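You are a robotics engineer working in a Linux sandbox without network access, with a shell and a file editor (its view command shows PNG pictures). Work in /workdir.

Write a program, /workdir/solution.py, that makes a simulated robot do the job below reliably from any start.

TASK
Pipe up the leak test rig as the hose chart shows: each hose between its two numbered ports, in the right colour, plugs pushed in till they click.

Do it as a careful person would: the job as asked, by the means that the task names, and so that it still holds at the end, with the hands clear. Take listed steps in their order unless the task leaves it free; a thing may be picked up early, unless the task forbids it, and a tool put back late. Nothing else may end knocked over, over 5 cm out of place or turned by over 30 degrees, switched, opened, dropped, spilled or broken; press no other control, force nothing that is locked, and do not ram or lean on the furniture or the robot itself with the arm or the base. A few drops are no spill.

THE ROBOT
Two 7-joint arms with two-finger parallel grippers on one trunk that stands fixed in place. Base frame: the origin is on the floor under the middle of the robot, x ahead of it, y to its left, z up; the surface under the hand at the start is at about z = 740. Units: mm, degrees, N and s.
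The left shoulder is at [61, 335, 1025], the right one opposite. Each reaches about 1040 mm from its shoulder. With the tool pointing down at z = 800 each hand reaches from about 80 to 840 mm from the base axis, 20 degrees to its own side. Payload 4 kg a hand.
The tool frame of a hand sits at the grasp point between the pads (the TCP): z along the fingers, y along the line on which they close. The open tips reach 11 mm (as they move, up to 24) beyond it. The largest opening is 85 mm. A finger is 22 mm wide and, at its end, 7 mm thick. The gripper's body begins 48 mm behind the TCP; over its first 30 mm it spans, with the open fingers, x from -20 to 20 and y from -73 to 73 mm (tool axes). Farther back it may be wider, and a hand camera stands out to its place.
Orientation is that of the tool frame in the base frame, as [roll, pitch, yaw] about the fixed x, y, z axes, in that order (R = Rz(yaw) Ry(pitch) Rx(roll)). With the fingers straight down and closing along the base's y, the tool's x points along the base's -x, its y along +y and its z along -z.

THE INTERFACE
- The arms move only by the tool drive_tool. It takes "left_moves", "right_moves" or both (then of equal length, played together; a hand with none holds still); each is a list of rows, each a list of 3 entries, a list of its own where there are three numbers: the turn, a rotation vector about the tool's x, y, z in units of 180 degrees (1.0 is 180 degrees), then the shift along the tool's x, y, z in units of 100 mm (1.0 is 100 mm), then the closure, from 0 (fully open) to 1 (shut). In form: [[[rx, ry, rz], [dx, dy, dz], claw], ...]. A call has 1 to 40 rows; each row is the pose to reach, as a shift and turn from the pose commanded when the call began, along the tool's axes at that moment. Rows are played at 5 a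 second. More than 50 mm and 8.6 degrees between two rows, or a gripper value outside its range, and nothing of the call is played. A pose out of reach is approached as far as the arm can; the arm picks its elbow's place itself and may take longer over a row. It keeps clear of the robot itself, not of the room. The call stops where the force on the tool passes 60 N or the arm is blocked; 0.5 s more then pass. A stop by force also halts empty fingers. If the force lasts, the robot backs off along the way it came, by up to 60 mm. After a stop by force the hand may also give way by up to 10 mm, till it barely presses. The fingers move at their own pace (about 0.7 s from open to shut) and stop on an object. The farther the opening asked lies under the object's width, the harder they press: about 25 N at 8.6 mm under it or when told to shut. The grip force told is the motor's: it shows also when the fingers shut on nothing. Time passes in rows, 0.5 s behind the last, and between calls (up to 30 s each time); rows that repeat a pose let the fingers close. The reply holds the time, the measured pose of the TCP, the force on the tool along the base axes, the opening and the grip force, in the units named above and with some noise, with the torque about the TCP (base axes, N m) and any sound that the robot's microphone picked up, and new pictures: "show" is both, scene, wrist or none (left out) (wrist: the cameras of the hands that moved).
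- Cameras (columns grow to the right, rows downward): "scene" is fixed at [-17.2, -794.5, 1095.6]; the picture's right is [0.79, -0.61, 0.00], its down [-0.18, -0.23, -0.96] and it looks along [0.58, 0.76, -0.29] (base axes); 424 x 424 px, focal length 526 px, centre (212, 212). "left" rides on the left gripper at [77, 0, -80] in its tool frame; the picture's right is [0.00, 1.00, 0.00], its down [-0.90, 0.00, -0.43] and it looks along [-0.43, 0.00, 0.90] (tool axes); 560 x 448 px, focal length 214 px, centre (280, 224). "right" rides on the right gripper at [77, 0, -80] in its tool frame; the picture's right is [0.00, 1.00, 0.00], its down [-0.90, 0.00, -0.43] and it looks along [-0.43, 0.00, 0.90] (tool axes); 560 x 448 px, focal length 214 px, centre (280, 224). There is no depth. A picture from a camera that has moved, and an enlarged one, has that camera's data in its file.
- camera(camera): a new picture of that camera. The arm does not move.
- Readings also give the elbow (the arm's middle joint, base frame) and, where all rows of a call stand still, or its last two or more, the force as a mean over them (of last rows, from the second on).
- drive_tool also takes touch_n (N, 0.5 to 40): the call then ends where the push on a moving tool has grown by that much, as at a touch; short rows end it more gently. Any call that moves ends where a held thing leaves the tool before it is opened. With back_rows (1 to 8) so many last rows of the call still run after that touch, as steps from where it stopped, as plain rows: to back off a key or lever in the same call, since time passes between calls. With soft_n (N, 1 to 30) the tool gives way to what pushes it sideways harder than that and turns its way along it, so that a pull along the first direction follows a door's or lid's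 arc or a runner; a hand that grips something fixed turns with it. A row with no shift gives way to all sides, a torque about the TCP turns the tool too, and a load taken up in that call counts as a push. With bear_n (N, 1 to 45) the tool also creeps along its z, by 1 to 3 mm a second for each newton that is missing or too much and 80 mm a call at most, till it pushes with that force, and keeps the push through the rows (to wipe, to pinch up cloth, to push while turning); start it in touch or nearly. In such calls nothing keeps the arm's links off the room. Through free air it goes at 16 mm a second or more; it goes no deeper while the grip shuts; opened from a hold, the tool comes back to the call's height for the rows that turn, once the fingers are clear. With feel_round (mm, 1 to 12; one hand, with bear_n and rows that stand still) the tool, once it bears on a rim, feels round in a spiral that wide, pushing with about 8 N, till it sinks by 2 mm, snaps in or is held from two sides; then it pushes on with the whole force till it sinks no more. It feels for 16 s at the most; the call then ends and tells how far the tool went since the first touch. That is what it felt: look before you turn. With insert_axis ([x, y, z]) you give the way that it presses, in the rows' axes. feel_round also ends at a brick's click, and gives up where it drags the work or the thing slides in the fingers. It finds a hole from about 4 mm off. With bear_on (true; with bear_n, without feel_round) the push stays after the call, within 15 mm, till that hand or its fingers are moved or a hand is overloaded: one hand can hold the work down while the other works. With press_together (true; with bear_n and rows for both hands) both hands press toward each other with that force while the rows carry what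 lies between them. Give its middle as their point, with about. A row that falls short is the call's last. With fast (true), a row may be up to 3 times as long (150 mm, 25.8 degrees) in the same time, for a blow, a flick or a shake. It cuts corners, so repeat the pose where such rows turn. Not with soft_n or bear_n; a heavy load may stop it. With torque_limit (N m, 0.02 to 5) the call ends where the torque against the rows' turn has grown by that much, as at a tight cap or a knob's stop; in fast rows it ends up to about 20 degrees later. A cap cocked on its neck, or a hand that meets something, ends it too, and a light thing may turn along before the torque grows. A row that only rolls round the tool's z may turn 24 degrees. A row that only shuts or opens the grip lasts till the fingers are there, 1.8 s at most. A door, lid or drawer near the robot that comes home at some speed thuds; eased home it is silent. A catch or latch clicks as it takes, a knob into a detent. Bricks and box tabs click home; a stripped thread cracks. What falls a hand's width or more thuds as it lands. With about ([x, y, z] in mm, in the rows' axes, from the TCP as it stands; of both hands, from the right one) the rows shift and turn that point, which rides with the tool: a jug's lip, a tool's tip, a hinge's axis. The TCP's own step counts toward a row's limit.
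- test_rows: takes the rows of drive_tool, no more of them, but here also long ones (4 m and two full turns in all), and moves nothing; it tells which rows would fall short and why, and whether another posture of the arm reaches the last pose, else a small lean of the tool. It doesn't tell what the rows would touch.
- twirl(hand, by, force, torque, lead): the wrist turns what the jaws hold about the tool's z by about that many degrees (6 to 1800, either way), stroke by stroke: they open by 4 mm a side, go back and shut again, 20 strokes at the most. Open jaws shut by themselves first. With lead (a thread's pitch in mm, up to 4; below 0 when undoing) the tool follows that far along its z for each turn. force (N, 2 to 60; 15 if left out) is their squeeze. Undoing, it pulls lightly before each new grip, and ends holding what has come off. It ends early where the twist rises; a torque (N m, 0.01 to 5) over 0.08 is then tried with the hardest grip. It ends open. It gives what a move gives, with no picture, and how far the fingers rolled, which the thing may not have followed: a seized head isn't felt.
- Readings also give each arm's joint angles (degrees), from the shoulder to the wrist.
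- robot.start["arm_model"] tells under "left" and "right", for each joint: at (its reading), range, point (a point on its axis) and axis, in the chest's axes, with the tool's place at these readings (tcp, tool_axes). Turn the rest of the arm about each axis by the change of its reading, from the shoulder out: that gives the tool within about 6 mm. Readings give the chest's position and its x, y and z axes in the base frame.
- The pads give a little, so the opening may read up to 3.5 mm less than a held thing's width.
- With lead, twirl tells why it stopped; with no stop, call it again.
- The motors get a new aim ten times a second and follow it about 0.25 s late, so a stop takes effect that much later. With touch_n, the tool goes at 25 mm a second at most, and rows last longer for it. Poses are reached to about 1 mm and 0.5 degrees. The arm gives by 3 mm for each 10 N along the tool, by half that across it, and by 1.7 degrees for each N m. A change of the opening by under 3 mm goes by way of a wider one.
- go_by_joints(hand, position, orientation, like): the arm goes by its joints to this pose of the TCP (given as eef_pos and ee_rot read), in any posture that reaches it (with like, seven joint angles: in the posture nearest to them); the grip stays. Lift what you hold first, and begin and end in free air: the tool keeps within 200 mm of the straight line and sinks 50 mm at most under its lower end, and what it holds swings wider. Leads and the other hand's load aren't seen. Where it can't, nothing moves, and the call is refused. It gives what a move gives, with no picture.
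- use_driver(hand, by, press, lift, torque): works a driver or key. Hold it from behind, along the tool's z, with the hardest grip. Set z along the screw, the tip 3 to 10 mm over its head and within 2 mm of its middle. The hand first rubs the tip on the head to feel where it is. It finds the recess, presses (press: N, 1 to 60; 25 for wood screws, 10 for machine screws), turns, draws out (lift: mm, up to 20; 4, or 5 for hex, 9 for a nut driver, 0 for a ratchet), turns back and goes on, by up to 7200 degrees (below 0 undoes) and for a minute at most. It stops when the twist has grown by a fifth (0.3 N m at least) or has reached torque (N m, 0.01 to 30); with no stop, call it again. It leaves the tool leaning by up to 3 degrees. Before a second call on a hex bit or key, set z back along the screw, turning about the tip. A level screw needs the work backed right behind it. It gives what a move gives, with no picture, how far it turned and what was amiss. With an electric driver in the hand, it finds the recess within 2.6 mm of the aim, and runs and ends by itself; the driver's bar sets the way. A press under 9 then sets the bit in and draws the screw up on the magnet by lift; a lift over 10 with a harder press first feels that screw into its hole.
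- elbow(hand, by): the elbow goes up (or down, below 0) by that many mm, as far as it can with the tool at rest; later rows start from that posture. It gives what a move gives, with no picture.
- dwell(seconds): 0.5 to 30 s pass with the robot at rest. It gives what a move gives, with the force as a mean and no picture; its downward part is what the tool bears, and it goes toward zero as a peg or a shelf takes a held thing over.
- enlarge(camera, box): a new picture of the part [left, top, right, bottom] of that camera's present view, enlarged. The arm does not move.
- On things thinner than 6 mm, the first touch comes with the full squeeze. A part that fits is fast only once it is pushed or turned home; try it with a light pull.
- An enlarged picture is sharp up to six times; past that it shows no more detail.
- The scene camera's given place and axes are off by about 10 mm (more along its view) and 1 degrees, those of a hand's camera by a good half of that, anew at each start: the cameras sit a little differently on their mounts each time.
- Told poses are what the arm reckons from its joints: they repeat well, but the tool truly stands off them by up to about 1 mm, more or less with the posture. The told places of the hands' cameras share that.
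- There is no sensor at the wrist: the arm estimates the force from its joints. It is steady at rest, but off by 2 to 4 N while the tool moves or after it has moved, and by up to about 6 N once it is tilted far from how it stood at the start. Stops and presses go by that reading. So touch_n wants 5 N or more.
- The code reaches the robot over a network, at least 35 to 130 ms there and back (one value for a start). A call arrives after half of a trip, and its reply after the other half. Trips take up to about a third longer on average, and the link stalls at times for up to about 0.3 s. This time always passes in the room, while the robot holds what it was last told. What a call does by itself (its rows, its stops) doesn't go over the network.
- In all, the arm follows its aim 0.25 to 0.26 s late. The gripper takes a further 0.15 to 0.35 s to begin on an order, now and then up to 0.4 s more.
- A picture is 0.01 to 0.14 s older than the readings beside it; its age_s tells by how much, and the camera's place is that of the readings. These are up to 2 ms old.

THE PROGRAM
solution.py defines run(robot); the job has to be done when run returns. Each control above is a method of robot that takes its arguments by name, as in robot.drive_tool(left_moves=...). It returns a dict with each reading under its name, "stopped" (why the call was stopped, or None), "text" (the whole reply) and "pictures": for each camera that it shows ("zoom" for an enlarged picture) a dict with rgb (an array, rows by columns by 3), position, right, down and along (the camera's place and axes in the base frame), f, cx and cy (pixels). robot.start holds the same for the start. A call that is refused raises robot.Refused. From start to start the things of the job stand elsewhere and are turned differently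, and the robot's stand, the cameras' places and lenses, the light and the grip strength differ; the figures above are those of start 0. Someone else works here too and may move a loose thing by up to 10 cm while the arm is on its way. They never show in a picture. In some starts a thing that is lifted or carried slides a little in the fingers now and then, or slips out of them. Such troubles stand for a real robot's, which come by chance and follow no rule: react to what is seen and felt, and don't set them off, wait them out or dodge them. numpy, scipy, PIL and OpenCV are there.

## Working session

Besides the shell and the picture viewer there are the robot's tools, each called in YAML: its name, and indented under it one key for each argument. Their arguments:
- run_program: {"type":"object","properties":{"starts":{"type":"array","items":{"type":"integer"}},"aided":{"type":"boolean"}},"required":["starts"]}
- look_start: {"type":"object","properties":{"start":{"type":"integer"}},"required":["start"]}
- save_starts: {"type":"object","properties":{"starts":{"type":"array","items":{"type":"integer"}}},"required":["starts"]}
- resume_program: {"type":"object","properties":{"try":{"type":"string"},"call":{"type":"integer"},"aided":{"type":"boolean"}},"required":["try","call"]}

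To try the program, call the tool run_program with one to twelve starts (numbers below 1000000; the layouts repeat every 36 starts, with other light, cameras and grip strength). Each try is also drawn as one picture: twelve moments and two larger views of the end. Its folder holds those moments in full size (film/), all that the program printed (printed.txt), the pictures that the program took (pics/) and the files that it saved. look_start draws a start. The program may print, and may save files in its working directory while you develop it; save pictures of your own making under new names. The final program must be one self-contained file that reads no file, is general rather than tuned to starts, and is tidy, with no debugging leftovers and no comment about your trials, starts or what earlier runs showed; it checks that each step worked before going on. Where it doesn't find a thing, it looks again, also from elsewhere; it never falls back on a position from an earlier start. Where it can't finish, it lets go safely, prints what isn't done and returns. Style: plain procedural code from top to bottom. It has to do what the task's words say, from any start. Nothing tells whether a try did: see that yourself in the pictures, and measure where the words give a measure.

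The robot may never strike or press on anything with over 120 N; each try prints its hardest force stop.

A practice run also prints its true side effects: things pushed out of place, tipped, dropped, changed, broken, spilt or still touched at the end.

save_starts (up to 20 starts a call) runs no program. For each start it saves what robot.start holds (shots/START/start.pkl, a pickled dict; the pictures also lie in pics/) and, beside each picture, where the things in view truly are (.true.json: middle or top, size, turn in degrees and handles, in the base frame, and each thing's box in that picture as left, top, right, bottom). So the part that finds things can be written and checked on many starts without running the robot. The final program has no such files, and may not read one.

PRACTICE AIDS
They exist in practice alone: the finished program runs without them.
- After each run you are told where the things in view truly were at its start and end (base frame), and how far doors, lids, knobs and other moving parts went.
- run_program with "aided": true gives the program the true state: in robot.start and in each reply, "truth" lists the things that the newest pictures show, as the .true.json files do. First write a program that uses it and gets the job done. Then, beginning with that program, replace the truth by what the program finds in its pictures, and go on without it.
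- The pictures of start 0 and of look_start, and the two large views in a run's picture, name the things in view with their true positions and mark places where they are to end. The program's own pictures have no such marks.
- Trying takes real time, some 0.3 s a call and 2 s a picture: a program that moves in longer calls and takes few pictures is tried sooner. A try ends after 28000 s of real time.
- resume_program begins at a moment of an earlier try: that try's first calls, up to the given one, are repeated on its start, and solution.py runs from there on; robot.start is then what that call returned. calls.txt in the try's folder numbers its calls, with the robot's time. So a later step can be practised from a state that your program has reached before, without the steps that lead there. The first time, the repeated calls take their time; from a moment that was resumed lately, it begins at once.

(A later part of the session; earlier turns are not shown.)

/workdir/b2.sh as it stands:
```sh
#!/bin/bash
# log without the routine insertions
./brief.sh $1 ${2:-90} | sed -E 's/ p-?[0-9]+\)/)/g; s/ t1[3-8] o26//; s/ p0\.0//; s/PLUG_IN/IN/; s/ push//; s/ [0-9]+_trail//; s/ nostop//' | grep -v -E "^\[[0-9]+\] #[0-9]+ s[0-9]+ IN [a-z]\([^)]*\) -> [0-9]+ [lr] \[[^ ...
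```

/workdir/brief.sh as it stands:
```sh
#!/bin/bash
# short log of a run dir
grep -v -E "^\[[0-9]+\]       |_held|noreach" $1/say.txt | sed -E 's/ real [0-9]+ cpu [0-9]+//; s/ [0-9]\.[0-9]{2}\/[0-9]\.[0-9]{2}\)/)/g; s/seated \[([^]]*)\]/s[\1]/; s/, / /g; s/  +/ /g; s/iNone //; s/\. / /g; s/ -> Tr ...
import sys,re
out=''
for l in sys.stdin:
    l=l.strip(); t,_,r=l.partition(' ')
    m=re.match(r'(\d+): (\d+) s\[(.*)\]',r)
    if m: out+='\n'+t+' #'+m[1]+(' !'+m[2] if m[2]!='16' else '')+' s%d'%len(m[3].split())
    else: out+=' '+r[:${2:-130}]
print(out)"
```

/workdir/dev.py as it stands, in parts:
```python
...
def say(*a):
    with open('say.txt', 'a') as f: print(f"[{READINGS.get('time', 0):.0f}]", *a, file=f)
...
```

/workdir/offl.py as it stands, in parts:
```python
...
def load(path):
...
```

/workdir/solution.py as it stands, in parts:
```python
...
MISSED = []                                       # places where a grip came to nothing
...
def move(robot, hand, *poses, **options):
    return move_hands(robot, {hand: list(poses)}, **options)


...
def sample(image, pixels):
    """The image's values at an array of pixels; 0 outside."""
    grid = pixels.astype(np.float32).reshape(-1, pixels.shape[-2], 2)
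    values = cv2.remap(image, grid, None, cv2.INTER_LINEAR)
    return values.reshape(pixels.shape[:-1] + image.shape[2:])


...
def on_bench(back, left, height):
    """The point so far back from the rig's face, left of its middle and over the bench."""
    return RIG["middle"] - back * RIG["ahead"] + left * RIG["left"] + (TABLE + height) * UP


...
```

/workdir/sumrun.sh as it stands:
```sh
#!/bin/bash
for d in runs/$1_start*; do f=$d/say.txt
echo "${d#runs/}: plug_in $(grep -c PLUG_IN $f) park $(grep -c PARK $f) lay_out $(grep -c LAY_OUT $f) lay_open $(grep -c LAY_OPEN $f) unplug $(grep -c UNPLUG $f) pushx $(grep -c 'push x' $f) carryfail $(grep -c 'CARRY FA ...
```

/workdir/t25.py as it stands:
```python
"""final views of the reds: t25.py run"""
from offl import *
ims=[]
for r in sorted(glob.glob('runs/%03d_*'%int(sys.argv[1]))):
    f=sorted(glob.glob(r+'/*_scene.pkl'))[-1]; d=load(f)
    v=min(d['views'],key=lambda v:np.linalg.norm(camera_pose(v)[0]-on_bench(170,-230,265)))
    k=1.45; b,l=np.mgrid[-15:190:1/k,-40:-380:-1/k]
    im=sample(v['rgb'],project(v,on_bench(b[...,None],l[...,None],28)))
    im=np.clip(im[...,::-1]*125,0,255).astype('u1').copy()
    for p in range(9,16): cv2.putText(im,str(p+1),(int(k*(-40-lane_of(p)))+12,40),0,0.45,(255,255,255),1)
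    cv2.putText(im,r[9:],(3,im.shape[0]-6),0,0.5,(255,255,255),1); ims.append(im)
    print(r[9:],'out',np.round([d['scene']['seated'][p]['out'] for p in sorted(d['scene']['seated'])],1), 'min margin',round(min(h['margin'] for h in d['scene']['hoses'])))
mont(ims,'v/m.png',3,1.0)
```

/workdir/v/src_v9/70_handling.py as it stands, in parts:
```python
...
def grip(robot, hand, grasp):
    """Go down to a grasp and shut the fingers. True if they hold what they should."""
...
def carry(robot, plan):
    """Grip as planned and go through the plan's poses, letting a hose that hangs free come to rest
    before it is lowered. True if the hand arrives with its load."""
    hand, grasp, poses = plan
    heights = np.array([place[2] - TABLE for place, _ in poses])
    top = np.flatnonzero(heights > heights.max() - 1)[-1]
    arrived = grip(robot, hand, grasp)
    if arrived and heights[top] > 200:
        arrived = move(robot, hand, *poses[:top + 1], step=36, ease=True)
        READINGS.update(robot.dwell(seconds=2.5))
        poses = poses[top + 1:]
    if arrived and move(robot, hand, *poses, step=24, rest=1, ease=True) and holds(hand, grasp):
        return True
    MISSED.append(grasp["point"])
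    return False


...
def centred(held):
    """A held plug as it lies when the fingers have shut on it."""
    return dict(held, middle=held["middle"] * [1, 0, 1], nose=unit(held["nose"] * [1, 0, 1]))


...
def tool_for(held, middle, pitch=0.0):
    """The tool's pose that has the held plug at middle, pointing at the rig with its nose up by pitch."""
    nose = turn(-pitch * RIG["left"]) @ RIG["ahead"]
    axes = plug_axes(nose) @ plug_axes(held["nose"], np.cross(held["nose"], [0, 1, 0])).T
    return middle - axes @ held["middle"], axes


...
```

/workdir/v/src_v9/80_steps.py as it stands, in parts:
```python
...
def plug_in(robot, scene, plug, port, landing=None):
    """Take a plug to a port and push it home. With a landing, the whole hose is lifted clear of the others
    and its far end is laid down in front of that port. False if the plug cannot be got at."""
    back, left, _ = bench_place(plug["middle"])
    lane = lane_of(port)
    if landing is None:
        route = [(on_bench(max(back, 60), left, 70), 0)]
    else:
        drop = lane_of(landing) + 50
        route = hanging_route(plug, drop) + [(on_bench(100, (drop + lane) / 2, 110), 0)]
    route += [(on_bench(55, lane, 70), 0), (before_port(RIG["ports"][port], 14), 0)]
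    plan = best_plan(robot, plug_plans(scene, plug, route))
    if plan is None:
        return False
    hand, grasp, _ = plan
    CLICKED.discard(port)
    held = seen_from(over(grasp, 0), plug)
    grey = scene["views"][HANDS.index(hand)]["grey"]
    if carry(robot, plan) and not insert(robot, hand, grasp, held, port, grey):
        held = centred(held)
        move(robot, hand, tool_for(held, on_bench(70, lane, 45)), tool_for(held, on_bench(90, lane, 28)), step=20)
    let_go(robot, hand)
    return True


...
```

```bash
cd /workdir && python3 t25.py 033; cp v/m.png v/reds033.png; ./sumrun.sh 033; n=$(ls runs/033_start230/*_scene.pkl | tail -1 | sed -E 's/.*\/0*([0-9]+)_scene.*/\1/'); python3 tv.py 1 33:230:$n:60:260
```

```text
start217 out [-0.3  1.7  1.5  1.2  1.2  1.2  1.5  1.8  1.7  1.   1.   1.2  0.3  1.2  1.4  1.3] min margin 21
start226 out [ 1.9  2.3  1.7  2.   1.7  1.6  1.7  1.7  2.1  1.6  1.5 -0.3  0.1  1.6  1.6  1.2] min margin 20
start230 out [1.7 1.6 1.6 1.8 1.6 1.3 1.5 1.5 1.7 1.1 1.  0.1 0.  1.2 1.1 1.4] min margin 21
start232 out [ 1.4  2.   2.   0.5  1.1  1.2  0.8  1.6  1.4  1.4  1.2 -0.4 -0.5  1.4  1.3  1.3] min margin 23
start234 out [1.  2.1 2.3 1.8 1.5 1.4 1.  1.5 1.6 1.1 1.3 1.6 1.6 1.5 1.8 1.9] min margin 23
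start237 out [1.4 2.2 1.8 1.5 1.3 1.2 1.2 1.3 1.3 0.8 1.  0.7 1.1 1.2 0.8 1. ] min margin 20
start238 out [1.7 1.8 1.6 1.4 1.6 1.4 1.6 1.7 1.  0.5 0.5 0.7 0.4 0.6 0.3 0.3] min margin 21
start240 out [ 1.6  2.1  2.2  2.   1.9  1.7  1.6  1.9  1.7  1.3  1.4  0.2  0.2  1.2  0.  -0.6] min margin 21
start241 out [ 1.6  1.9  1.4  1.9  1.5  1.   1.4  2.1  1.9  1.5  1.6 -0.2 -0.3  1.4  1.3  1.2] min margin 22
start244 out [1.1 1.5 1.6 1.5 1.2 1.  0.8 1.2 1.2 0.7 1.2 1.  0.8 0.9 0.9 0.9] min margin 19
start246 out [ 1.7  1.7  1.6  1.   1.5  0.5  1.1  1.8  1.5  1.5 -1.5  1.4 -0.5  1.7  1.4 -0.3] min margin 22
start249 out [ 1.8  2.1  1.9  2.2  1.7  1.6  1.8  1.7  1.9  1.6 -1.7 -0.2  1.4  1.4  1.   0.6] min margin 20
033_start217: plug_in 17 park 3 lay_out 0 lay_open 0 unplug 0 pushx 8 carryfail 0 notthere 0 thud 0 short 0 missing 0
033_start226: plug_in 17 park 3 lay_out 1 lay_open 0 unplug 0 pushx 1 carryfail 0 notthere 0 thud 0 short 0 missing 0
033_start230: plug_in 18 park 7 lay_out 2 lay_open 0 unplug 0 pushx 0 carryfail 2 notthere 0 thud 0 short 0 missing 0
033_start232: plug_in 18 park 4 lay_out 0 lay_open 1 unplug 0 pushx 0 carryfail 1 notthere 0 thud 1 short 0 missing 0
033_start234: plug_in 17 park 4 lay_out 2 lay_open 0 unplug 0 pushx 0 carryfail 0 notthere 0 thud 0 short 0 missing 0
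033_start237: plug_in 16 park 5 lay_out 1 lay_open 0 unplug 0 pushx 0 carryfail 0 notthere 0 thud 0 short 0 missing 0
033_start238: plug_in 17 park 5 lay_out 1 lay_open 0 unplug 0 pushx 3 carryfail 0 notthere 0 thud 0 short 0 missing 0
033_start240: plug_in 16 park 6 lay_out 1 lay_open 0 unplug 0 pushx 3 carryfail 1 notthere 0 thud 0 short 0 missing 0
033_start241: plug_in 16 park 3 lay_out 0 lay_open 0 unplug 0 pushx 0 carryfail 0 notthere 0 thud 0 short 0 missing 0
033_start244: plug_in 17 park 6 lay_out 3 lay_open 0 unplug 0 pushx 0 carryfail 0 notthere 0 thud 0 short 1 missing 0
033_start246: plug_in 16 park 4 lay_out 0 lay_open 0 unplug 0 pushx 0 carryfail 0 notthere 0 thud 0 short 0 missing 0
033_start249: plug_in 17 park 3 lay_out 1 lay_open 0 unplug 0 pushx 0 carryfail 0 notthere 0 thud 0 short 0 missing 0
```

View /workdir/v/reds033.png

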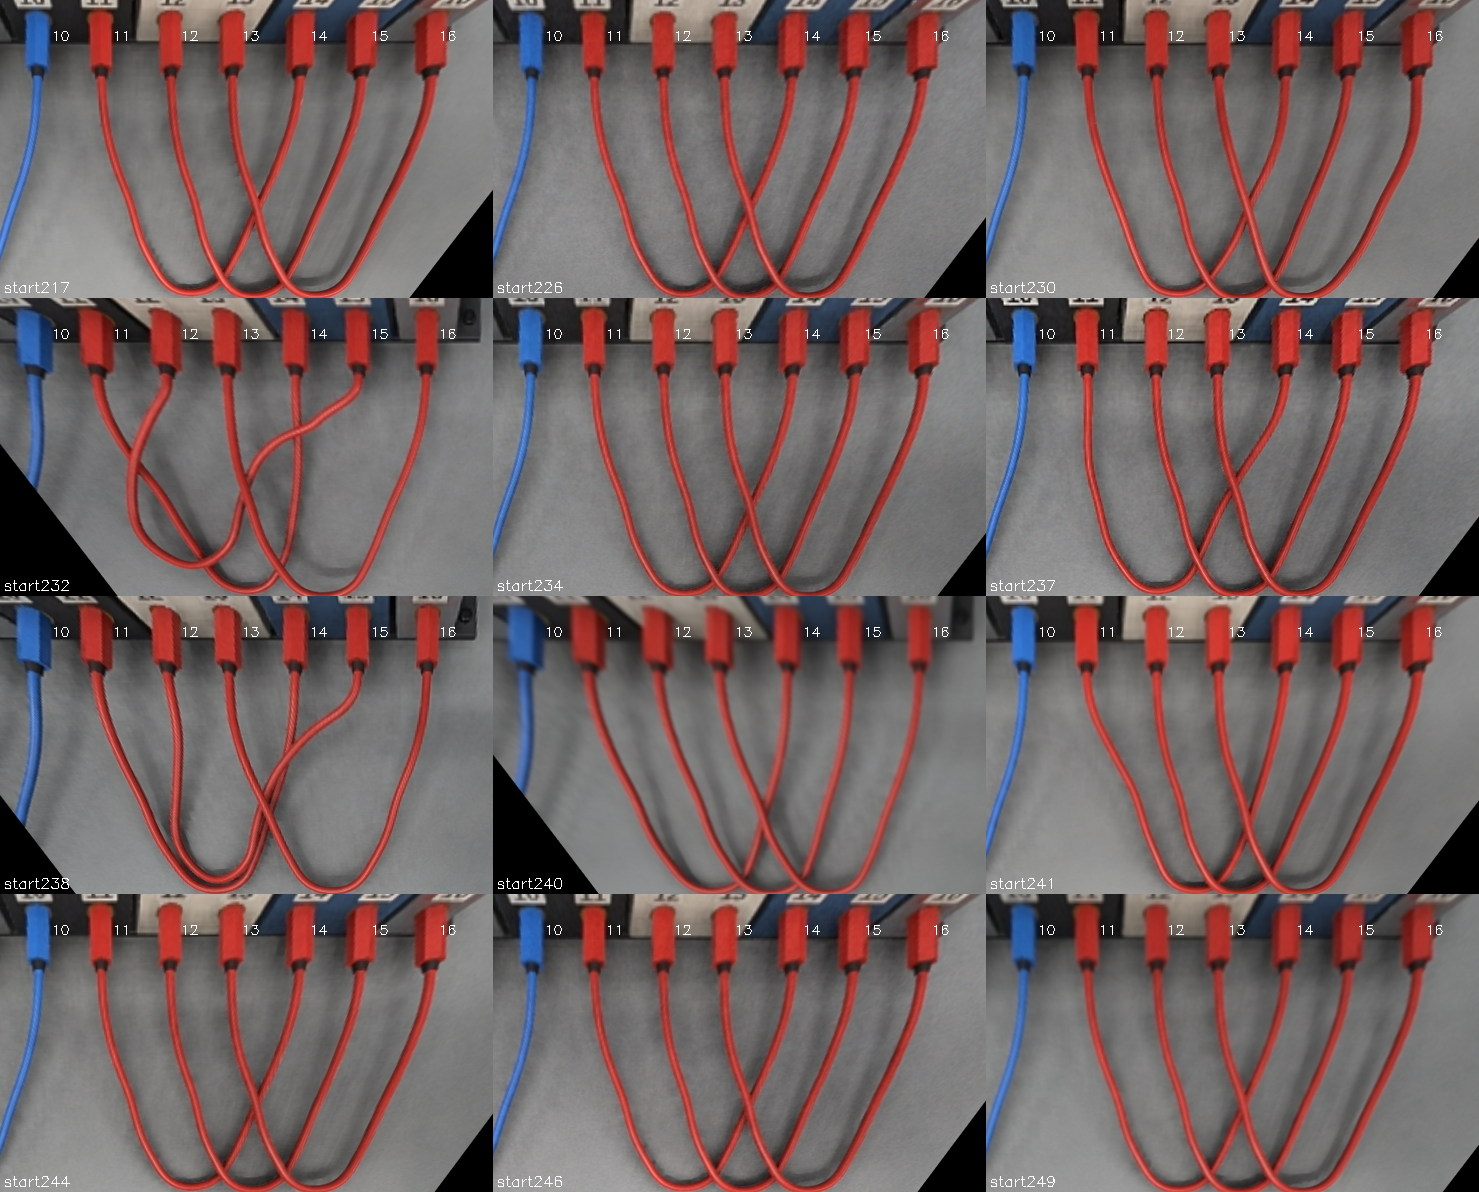

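View /workdir/v/m.png

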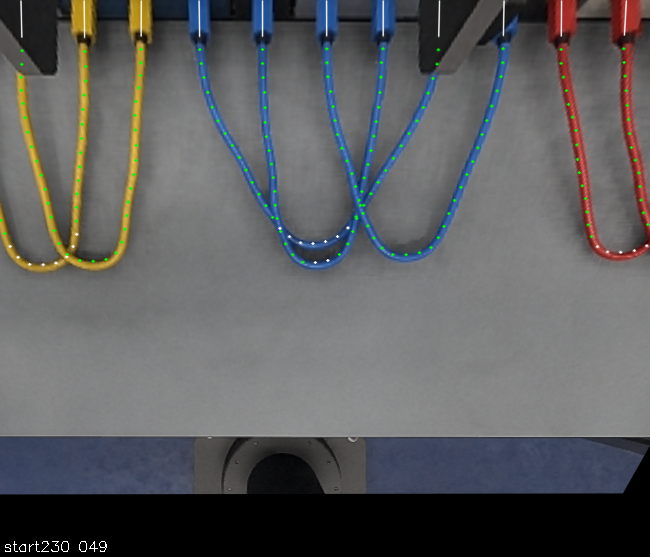

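```bash
cd /workdir && for s in 217 238 240; do echo "== $s"; ./b2.sh runs/033_start$s 170 | grep ' x ' | cut -c1-300; done; for s in 230 232 240; do echo "== $s"; ./b2.sh runs/033_start$s 170 | grep -e 'FAILED' -e thud | cut -c1-330; done; cat xr.py; cat v/resume.txt
```

```text
== 217
[151] #006 s0 IN y(158,357,9 y19) -> 1 l [161 356 10.] y19 t7 o26 r7.5 w14.1 x 3.3 F0 push x 3.2 F0 push x 3.4 F1 push x 1.7 F3 push x 3.6 F-1 push x 3.9 F-1 push x 12.9 F0 push x 12.7 F-1
== 238
[951] #041 s15 IN r(30,-175,41 y36) -> 16 r [ 39 -181 39.] y30 t28 o26 r3.5 p4.5 w13.9 x 14.5 F0 push x 11.4 F-0 push x 6.2 F1
== 240
[605] #028 s7 IN b(127,-52,9 y-65) -> 8 r [128 -49 9.] y-65 r18.0 w14.5 x 4.4 F0 push x 12.5 F-0 push x 13.7 F-1 push S 0.3 F-1
== 230
[108] #004 s0 PARK b(236,222,9 y-3) b(229,278,11 y0) UNWIND left [80.0 -36.0 94.0 106.0 37.0 75.0 142.0] -> [-58.0 14.0 -18.0 104.0 5.0 63.0 175.0] True [] r [413 257 4.] i33 y-87 t30 o20 r3.7 p1.3 -> False 0.0 CARRY FAILED 0.0 []
[150] #005 s0 PARK b(230,278,13 y-0) b(236,222,9 y-3) l [412 271 4.] i32 y63 t30 o20 r3.5 p1.6 -> False 0.0 CARRY FAILED 0.0 []
== 232
[784] #036 s13 IN r(145,-248,12 y-43) -> 15 r [ 153 -241 13.] y-21 t18 o30 r2.6 p7.7 -> False 0.0 CARRY FAILED 0.0 []
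[811] #037 s13 IN r(143,-247,10 y-47) -> 15 -> plug_in False LAY_OPEN r(143,-247,10 y-47) r [ 153 -200 13.] i6 y-122 t0 o20 r3.6 p0.5 w4.8 to [ 194 -290 32.] heard ['heard: thud']
== 240
[138] #005 s0 PARK y(224,361,8 y3) y(230,411,6 y3) l [406 380 -3.] i37 y61 t0 o20 r4.1 p4.0 -> False 0.0 CARRY FAILED 0.0 []

import glob as _glob
def run(robot):
    READINGS['arm_model'] = _pickle.load(open('/workdir/shots/0/start.pkl', 'rb'))['arm_model']
    READINGS.update(robot.start)
    t = robot.start['time']
    path, steps = min(eval(open('/workdir/v/resume.txt').read()), key=lambda e: abs(e[0] - t))[1:]
    d = _pickle.load(open(sorted(_glob.glob('/workdir/runs/%s/*_scene.pkl' % path))[0], 'rb'))
    ERRORS.update(d['ERRORS']); RIG.update(d['RIG'])
    scene = None; CLICKED.update(range(16))
    for k in range(steps + 1):
        scene = look_over(robot, d['links'], scene, 0)
        if k < steps and open_links(scene, d['links']): take_step(robot, scene, d['links'], 0)
[(129.5,'028_start145',3)]
```

```bash
cd /workdir && tail -22 runs/033_start238/say.txt | cut -c1-200; grep -n -A8 'PLUG_IN y(158' runs/033_start217/say.txt | cut -c1-150; awk '$0 ~ /^ *[0-9]+/' runs/033_start217/calls.txt | grep -n 'touch_n' | head -12 | cut -c1-160; head -3 runs/033_start217/calls.txt | cut -c1-200
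```

```text
[917]   grip right [ 104. -430.   12.] iNone yaw -23 tilt 27 open 26 room 4.7 price 3.0 -> True 15.0
[930]   040_held shift [-1.  -1.1 -1.4] turn [ 0.5 -3.6] sup 0.81 w 14.3
[934]   push S 0.9 F0 
[951] 041_scene plugs 16 seated [1, 2, 3, 4, 5, 6, 7, 8, 9, 10, 11, 12, 13, 14, 15] real 1875 cpu 123
[951]       r#13(out0.2 1.15/0.78) r(30,-175,41 y36 p10 0.98/0.59) m25
[951] PLUG_IN r(30,-175,41 y36 p10 0.98/0.59) -> 16
[965]   grip right [  39. -181.   39.] iNone yaw 30 tilt 28 open 26 room 3.5 price 4.5 -> True 13.9
[970]   042_held shift [-0.6 -0.8 -0.8] turn [-2.4  0.6] sup 0.67 w 13.9
[974]   push x 14.5 F0 
[975]   043_held shift [ 0.9 -0.5  1.2] turn [-1.7  9.9] sup 0.83 w 13.9
[976]   044_held shift [ 0.1 -0.1  0.1] turn [-0.1  0.2] sup 0.83 w 13.9
[980]   push x 11.4 F-0 
[982]   045_held shift [-2.7 -0.4 -0.9] turn [-1.4 -2. ] sup 0.69 w 13.9
[985]   push x 6.2 F1 
[1004] 046_scene plugs 16 seated [1, 2, 3, 4, 5, 6, 7, 8, 9, 10, 11, 12, 13, 14, 15] real 1964 cpu 129
[1004]       r#13(out0.7 1.26/0.78) r(41,-339,9 y-33 p3 1.23/0.97) m21
[1004] PLUG_IN r(41,-339,9 y-33 p3 1.23/0.97) -> 16
[1016]   grip right [  44. -337.    9.] iNone yaw -33 tilt 18 open 26 room 4.5 price 0.8 -> True 14.3
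[1020]   047_held shift [-0.7 -0.  -0.9] turn [ 1.5 -1.4] sup 0.78 w 14.3
[1025]   push S -0.4 F-0 
[1042] 048_scene plugs 16 seated [1, 2, 3, 4, 5, 6, 7, 8, 9, 10, 11, 12, 13, 14, 15, 16] real 2028 cpu 134
[1042]       r#13(out0.4 1.29/0.75) r#16(out0.3 1.37/0.95) m24
26:[151] PLUG_IN y(158,357,9 y19 p-8 1.08/0.72) -> 1
27-[166]   grip left [161. 356.  10.] iNone yaw 19 tilt 7 open 26 room 7.5 price 0.0 -> True 14.1
28-[179]   007_held shift [-0.9  0.7 -1.2] turn [-0.2 11.3] sup 0.80 w 14.1
29-[180]   008_held shift [-0.3 -0.2 -0.2] turn [0.2 0.3] sup 0.80 w 14.1
30-[184]   push x 3.3 F0 
31-[186]   009_held shift [0.  0.2 0. ] turn [-0.   0.7] sup 0.80 w 14.1
32-[190]   push x 3.2 F0 
33-[192]   010_held shift [ 0.  -0.2  0. ] turn [0.2 0.4] sup 0.80 w 14.1
34-[196]   push x 3.4 F1 
1 2.4 s drive_tool
2 2.5 s camera
3 2.6 s camera
```

```bash
cd /workdir && cat > t28.py <<'EOF'
"""first pushes: outcome against how the plug is held"""
import re,glob,pickle,numpy as np
rows=[]
for r in sorted(glob.glob('runs/028_*')+glob.glob('runs/03[0-3]_*')):
    L=open(r+'/say.txt').read().split('\n'); first=False
    for i,l in enumerate(L):
        if '  grip ' in l: first=True
        m=re.search(r'push (\w) (-?[\d.]+)',l)
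        if m and first:
            first=False; n=re.search(r'(\d+_held) .* w ([\d.]+)',L[i-1])
            if not n: continue
            a=pickle.load(open(f'{r}/{n.group(1)}.pkl','rb'))['after']
            rows.append((m.group(1)=='S',float(m.group(2)),np.degrees(np.arcsin(a['nose'][2])),a['middle']@a['nose'],a['middle'][0],a['middle'][2],float(n.group(2)),r[5:]+':'+n.group(1)[:3]))
A=np.array([x[:7] for x in rows],float)
print(len(A),'first pushes, clicked',int(A[:,0].sum()))
for lo,hi in ((-20,5),(5,8),(8,10),(10,12),(12,14),(14,17),(17,22),(22,60)):
    k=(A[:,2]>=lo)&(A[:,2]<hi); print('lean',lo,hi,'n',k.sum(),'stuck inside',int((k&(A[:,0]==0)&(A[:,1]<8)).sum()),'rim',int((k&(A[:,0]==0)&(A[:,1]>=8)).sum()))
for x in rows:
    if not x[0]: print(np.round(x[1:7],1),x[7])
EOF
python3 t28.py
```

```text
964 first pushes, clicked 945
lean -20 5 n 1 stuck inside 1 rim 0
lean 5 8 n 6 stuck inside 2 rim 0
lean 8 10 n 19 stuck inside 0 rim 1
lean 10 12 n 86 stuck inside 1 rim 2
lean 12 14 n 519 stuck inside 1 rim 4
lean 14 17 n 308 stuck inside 3 rim 3
lean 17 22 n 14 stuck inside 0 rim 0
lean 22 60 n 11 stuck inside 1 rim 0
[ 4.9 14.2  7.4 -2.2 21.6 14. ] 028_start145:012
[ 6.3 14.5  7.7 -2.4 21.4 14. ] 028_start145:017
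[ 5.8 14.1  7.7 -2.6 21.3 14. ] 028_start145:027
[ 6.6 13.9  7.3 -2.1 21.6 14.4] 028_start145:037
[15.5 12.2  8.3 -4.2 19.9 13.9] 028_start146:008
[14.4 14.1 12.  -6.8 22.1 14. ] 028_start149:040
[13.1 10.8 11.  -7.  21.9 14.4] 028_start151:005
[12.3 13.6  7.2 -2.2 21.5 13.9] 030_start167:041
[ 3.1  6.2  5.  -2.7 21.2 13.6] 030_start174:051
[13.4 13.7  7.9 -3.1 20.9 14.1] 030_start176:025
[14.  14.4  7.9 -2.7 21.3 14.4] 030_start181:014
[13.8 12.7  7.4 -2.8 21.1 14.3] 031_start185:031
[ 3.6 11.4 11.8 -7.7 21.3 13.9] 031_start186:038
[13.  11.1 12.2 -8.3 20.9 13.9] 032_start194:023
[13.8  9.4  6.7 -3.3 20.7 14. ] 032_start213:023
[ 3.3  3.3  2.7 -1.4 22.2 14.1] 033_start217:008
[ 2.4  5.3  4.  -2.  21.8 14. ] 033_start226:016
[14.5 14.1 16.6 -9.9 28.7 13.9] 033_start238:042
[  4.4  27.1  23.  -11.9  27.4  14.5] 033_start240:030
```

```bash
cd /workdir && python3 - <<'EOF'
p='src/70_handling.py'; s=open(p).read()
old='''    arrived = grip(robot, hand, grasp)
    if arrived and heights[top] > 200:'''
new='''    gripped = arrived = grip(robot, hand, grasp)
    if gripped and heights[top] > 200:'''
assert old in s; s=s.replace(old,new)
old='''    MISSED.append(grasp["point"])
    return False'''
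new='''    print("A %s hose was not %s; looking again." % (grasp["colour"], "carried all the way" if gripped else "gripped"))
    MISSED.append(grasp["point"])
    return False'''
assert old in s; s=s.replace(old,new); open(p,'w').write(s)
p='src/80_steps.py'; s=open(p).read()
old='''        held = centred(held)
        move(robot, hand, tool_for(held, on_bench(70, lane, 45))'''
new='''        print("No click at port %d; the plug will be gripped afresh." % (port + 1))
        held = centred(held)
        move(robot, hand, tool_for(held, on_bench(70, lane, 45))'''
assert old in s; s=s.replace(old,new); open(p,'w').write(s)
EOF
cp -r src v/src_v10
cat src/*.py > solution.py; python3 -m pyflakes solution.py; python3 -c "import ast;ast.parse(open('solution.py').read())"; awk 'length>120{print FILENAME": "FNR}' solution.py; wc -l solution.py
grep -n -i -E 'open\(|pickle|import os|truth|debug|trial|start [0-9]|TODO' solution.py; grep -n 'print(' solution.py
python3 - <<'EOF'
import re,random
s=open('/workdir/solution.py').read()
print('unused:',[n for n in re.findall(r'^def (\w+)|^([A-Z_]+) =',s,re.M) if len(re.findall(r'\b%s\b'%(n[0] or n[1]),s))<2])
random.seed(); L=random.sample(range(36),12); print([36*random.randrange(30,27000)+k for k in L], L)
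EOF
```

```text
1551 solution.py
1398:def lay_open(robot, scene, hose, plug):
1462:               or lay_open(robot, scene, hose, plug)
1103:    print("A %s hose was not %s; looking again." % (grasp["colour"], "carried all the way" if gripped else "gripped"))
1283:        print("No click at port %d; the plug will be gripped afresh." % (port + 1))
1546:        print("All hoses are plugged in as the chart shows.")
1551:        print("Not done:", reason)
unused: []
[805450, 158041, 28819, 522661, 445832, 376652, 36876, 710174, 311647, 368129, 507191, 781566] [22, 1, 19, 13, 8, 20, 12, 2, 31, 29, 23, 6]
python3.13: No module named pyflakes
```

```bash
cd /workdir && python3 - <<'EOF'
import symtable,builtins,ast
src=open('solution.py').read(); ns={}; exec(compile(src,'s','exec'),ns)
def walk(t):
    for s in t.get_symbols():
        if s.is_global() and s.is_referenced() and s.get_name() not in ns and not hasattr(builtins,s.get_name()): print('undefined',t.get_name(),s.get_name())
    for c in t.get_children(): walk(c)
walk(symtable.symtable(src,'s','exec'))
for f in ast.parse(src).body:
    if isinstance(f,ast.FunctionDef):
        st={n.id for n in ast.walk(f) if isinstance(n,ast.Name) and isinstance(n.ctx,ast.Store)}|{a.arg for a in f.args.args}
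        ld={n.id for n in ast.walk(f) if isinstance(n,ast.Name) and isinstance(n.ctx,ast.Load)}
        if st-ld-{'_'}: print('unused in',f.name,st-ld-{'_'})
print('checked')
EOF
md5sum solution.py
```

```text
undefined top hand
checked
dbc4fe96a8411a54c0003a3ec6d824d5  solution.py
```

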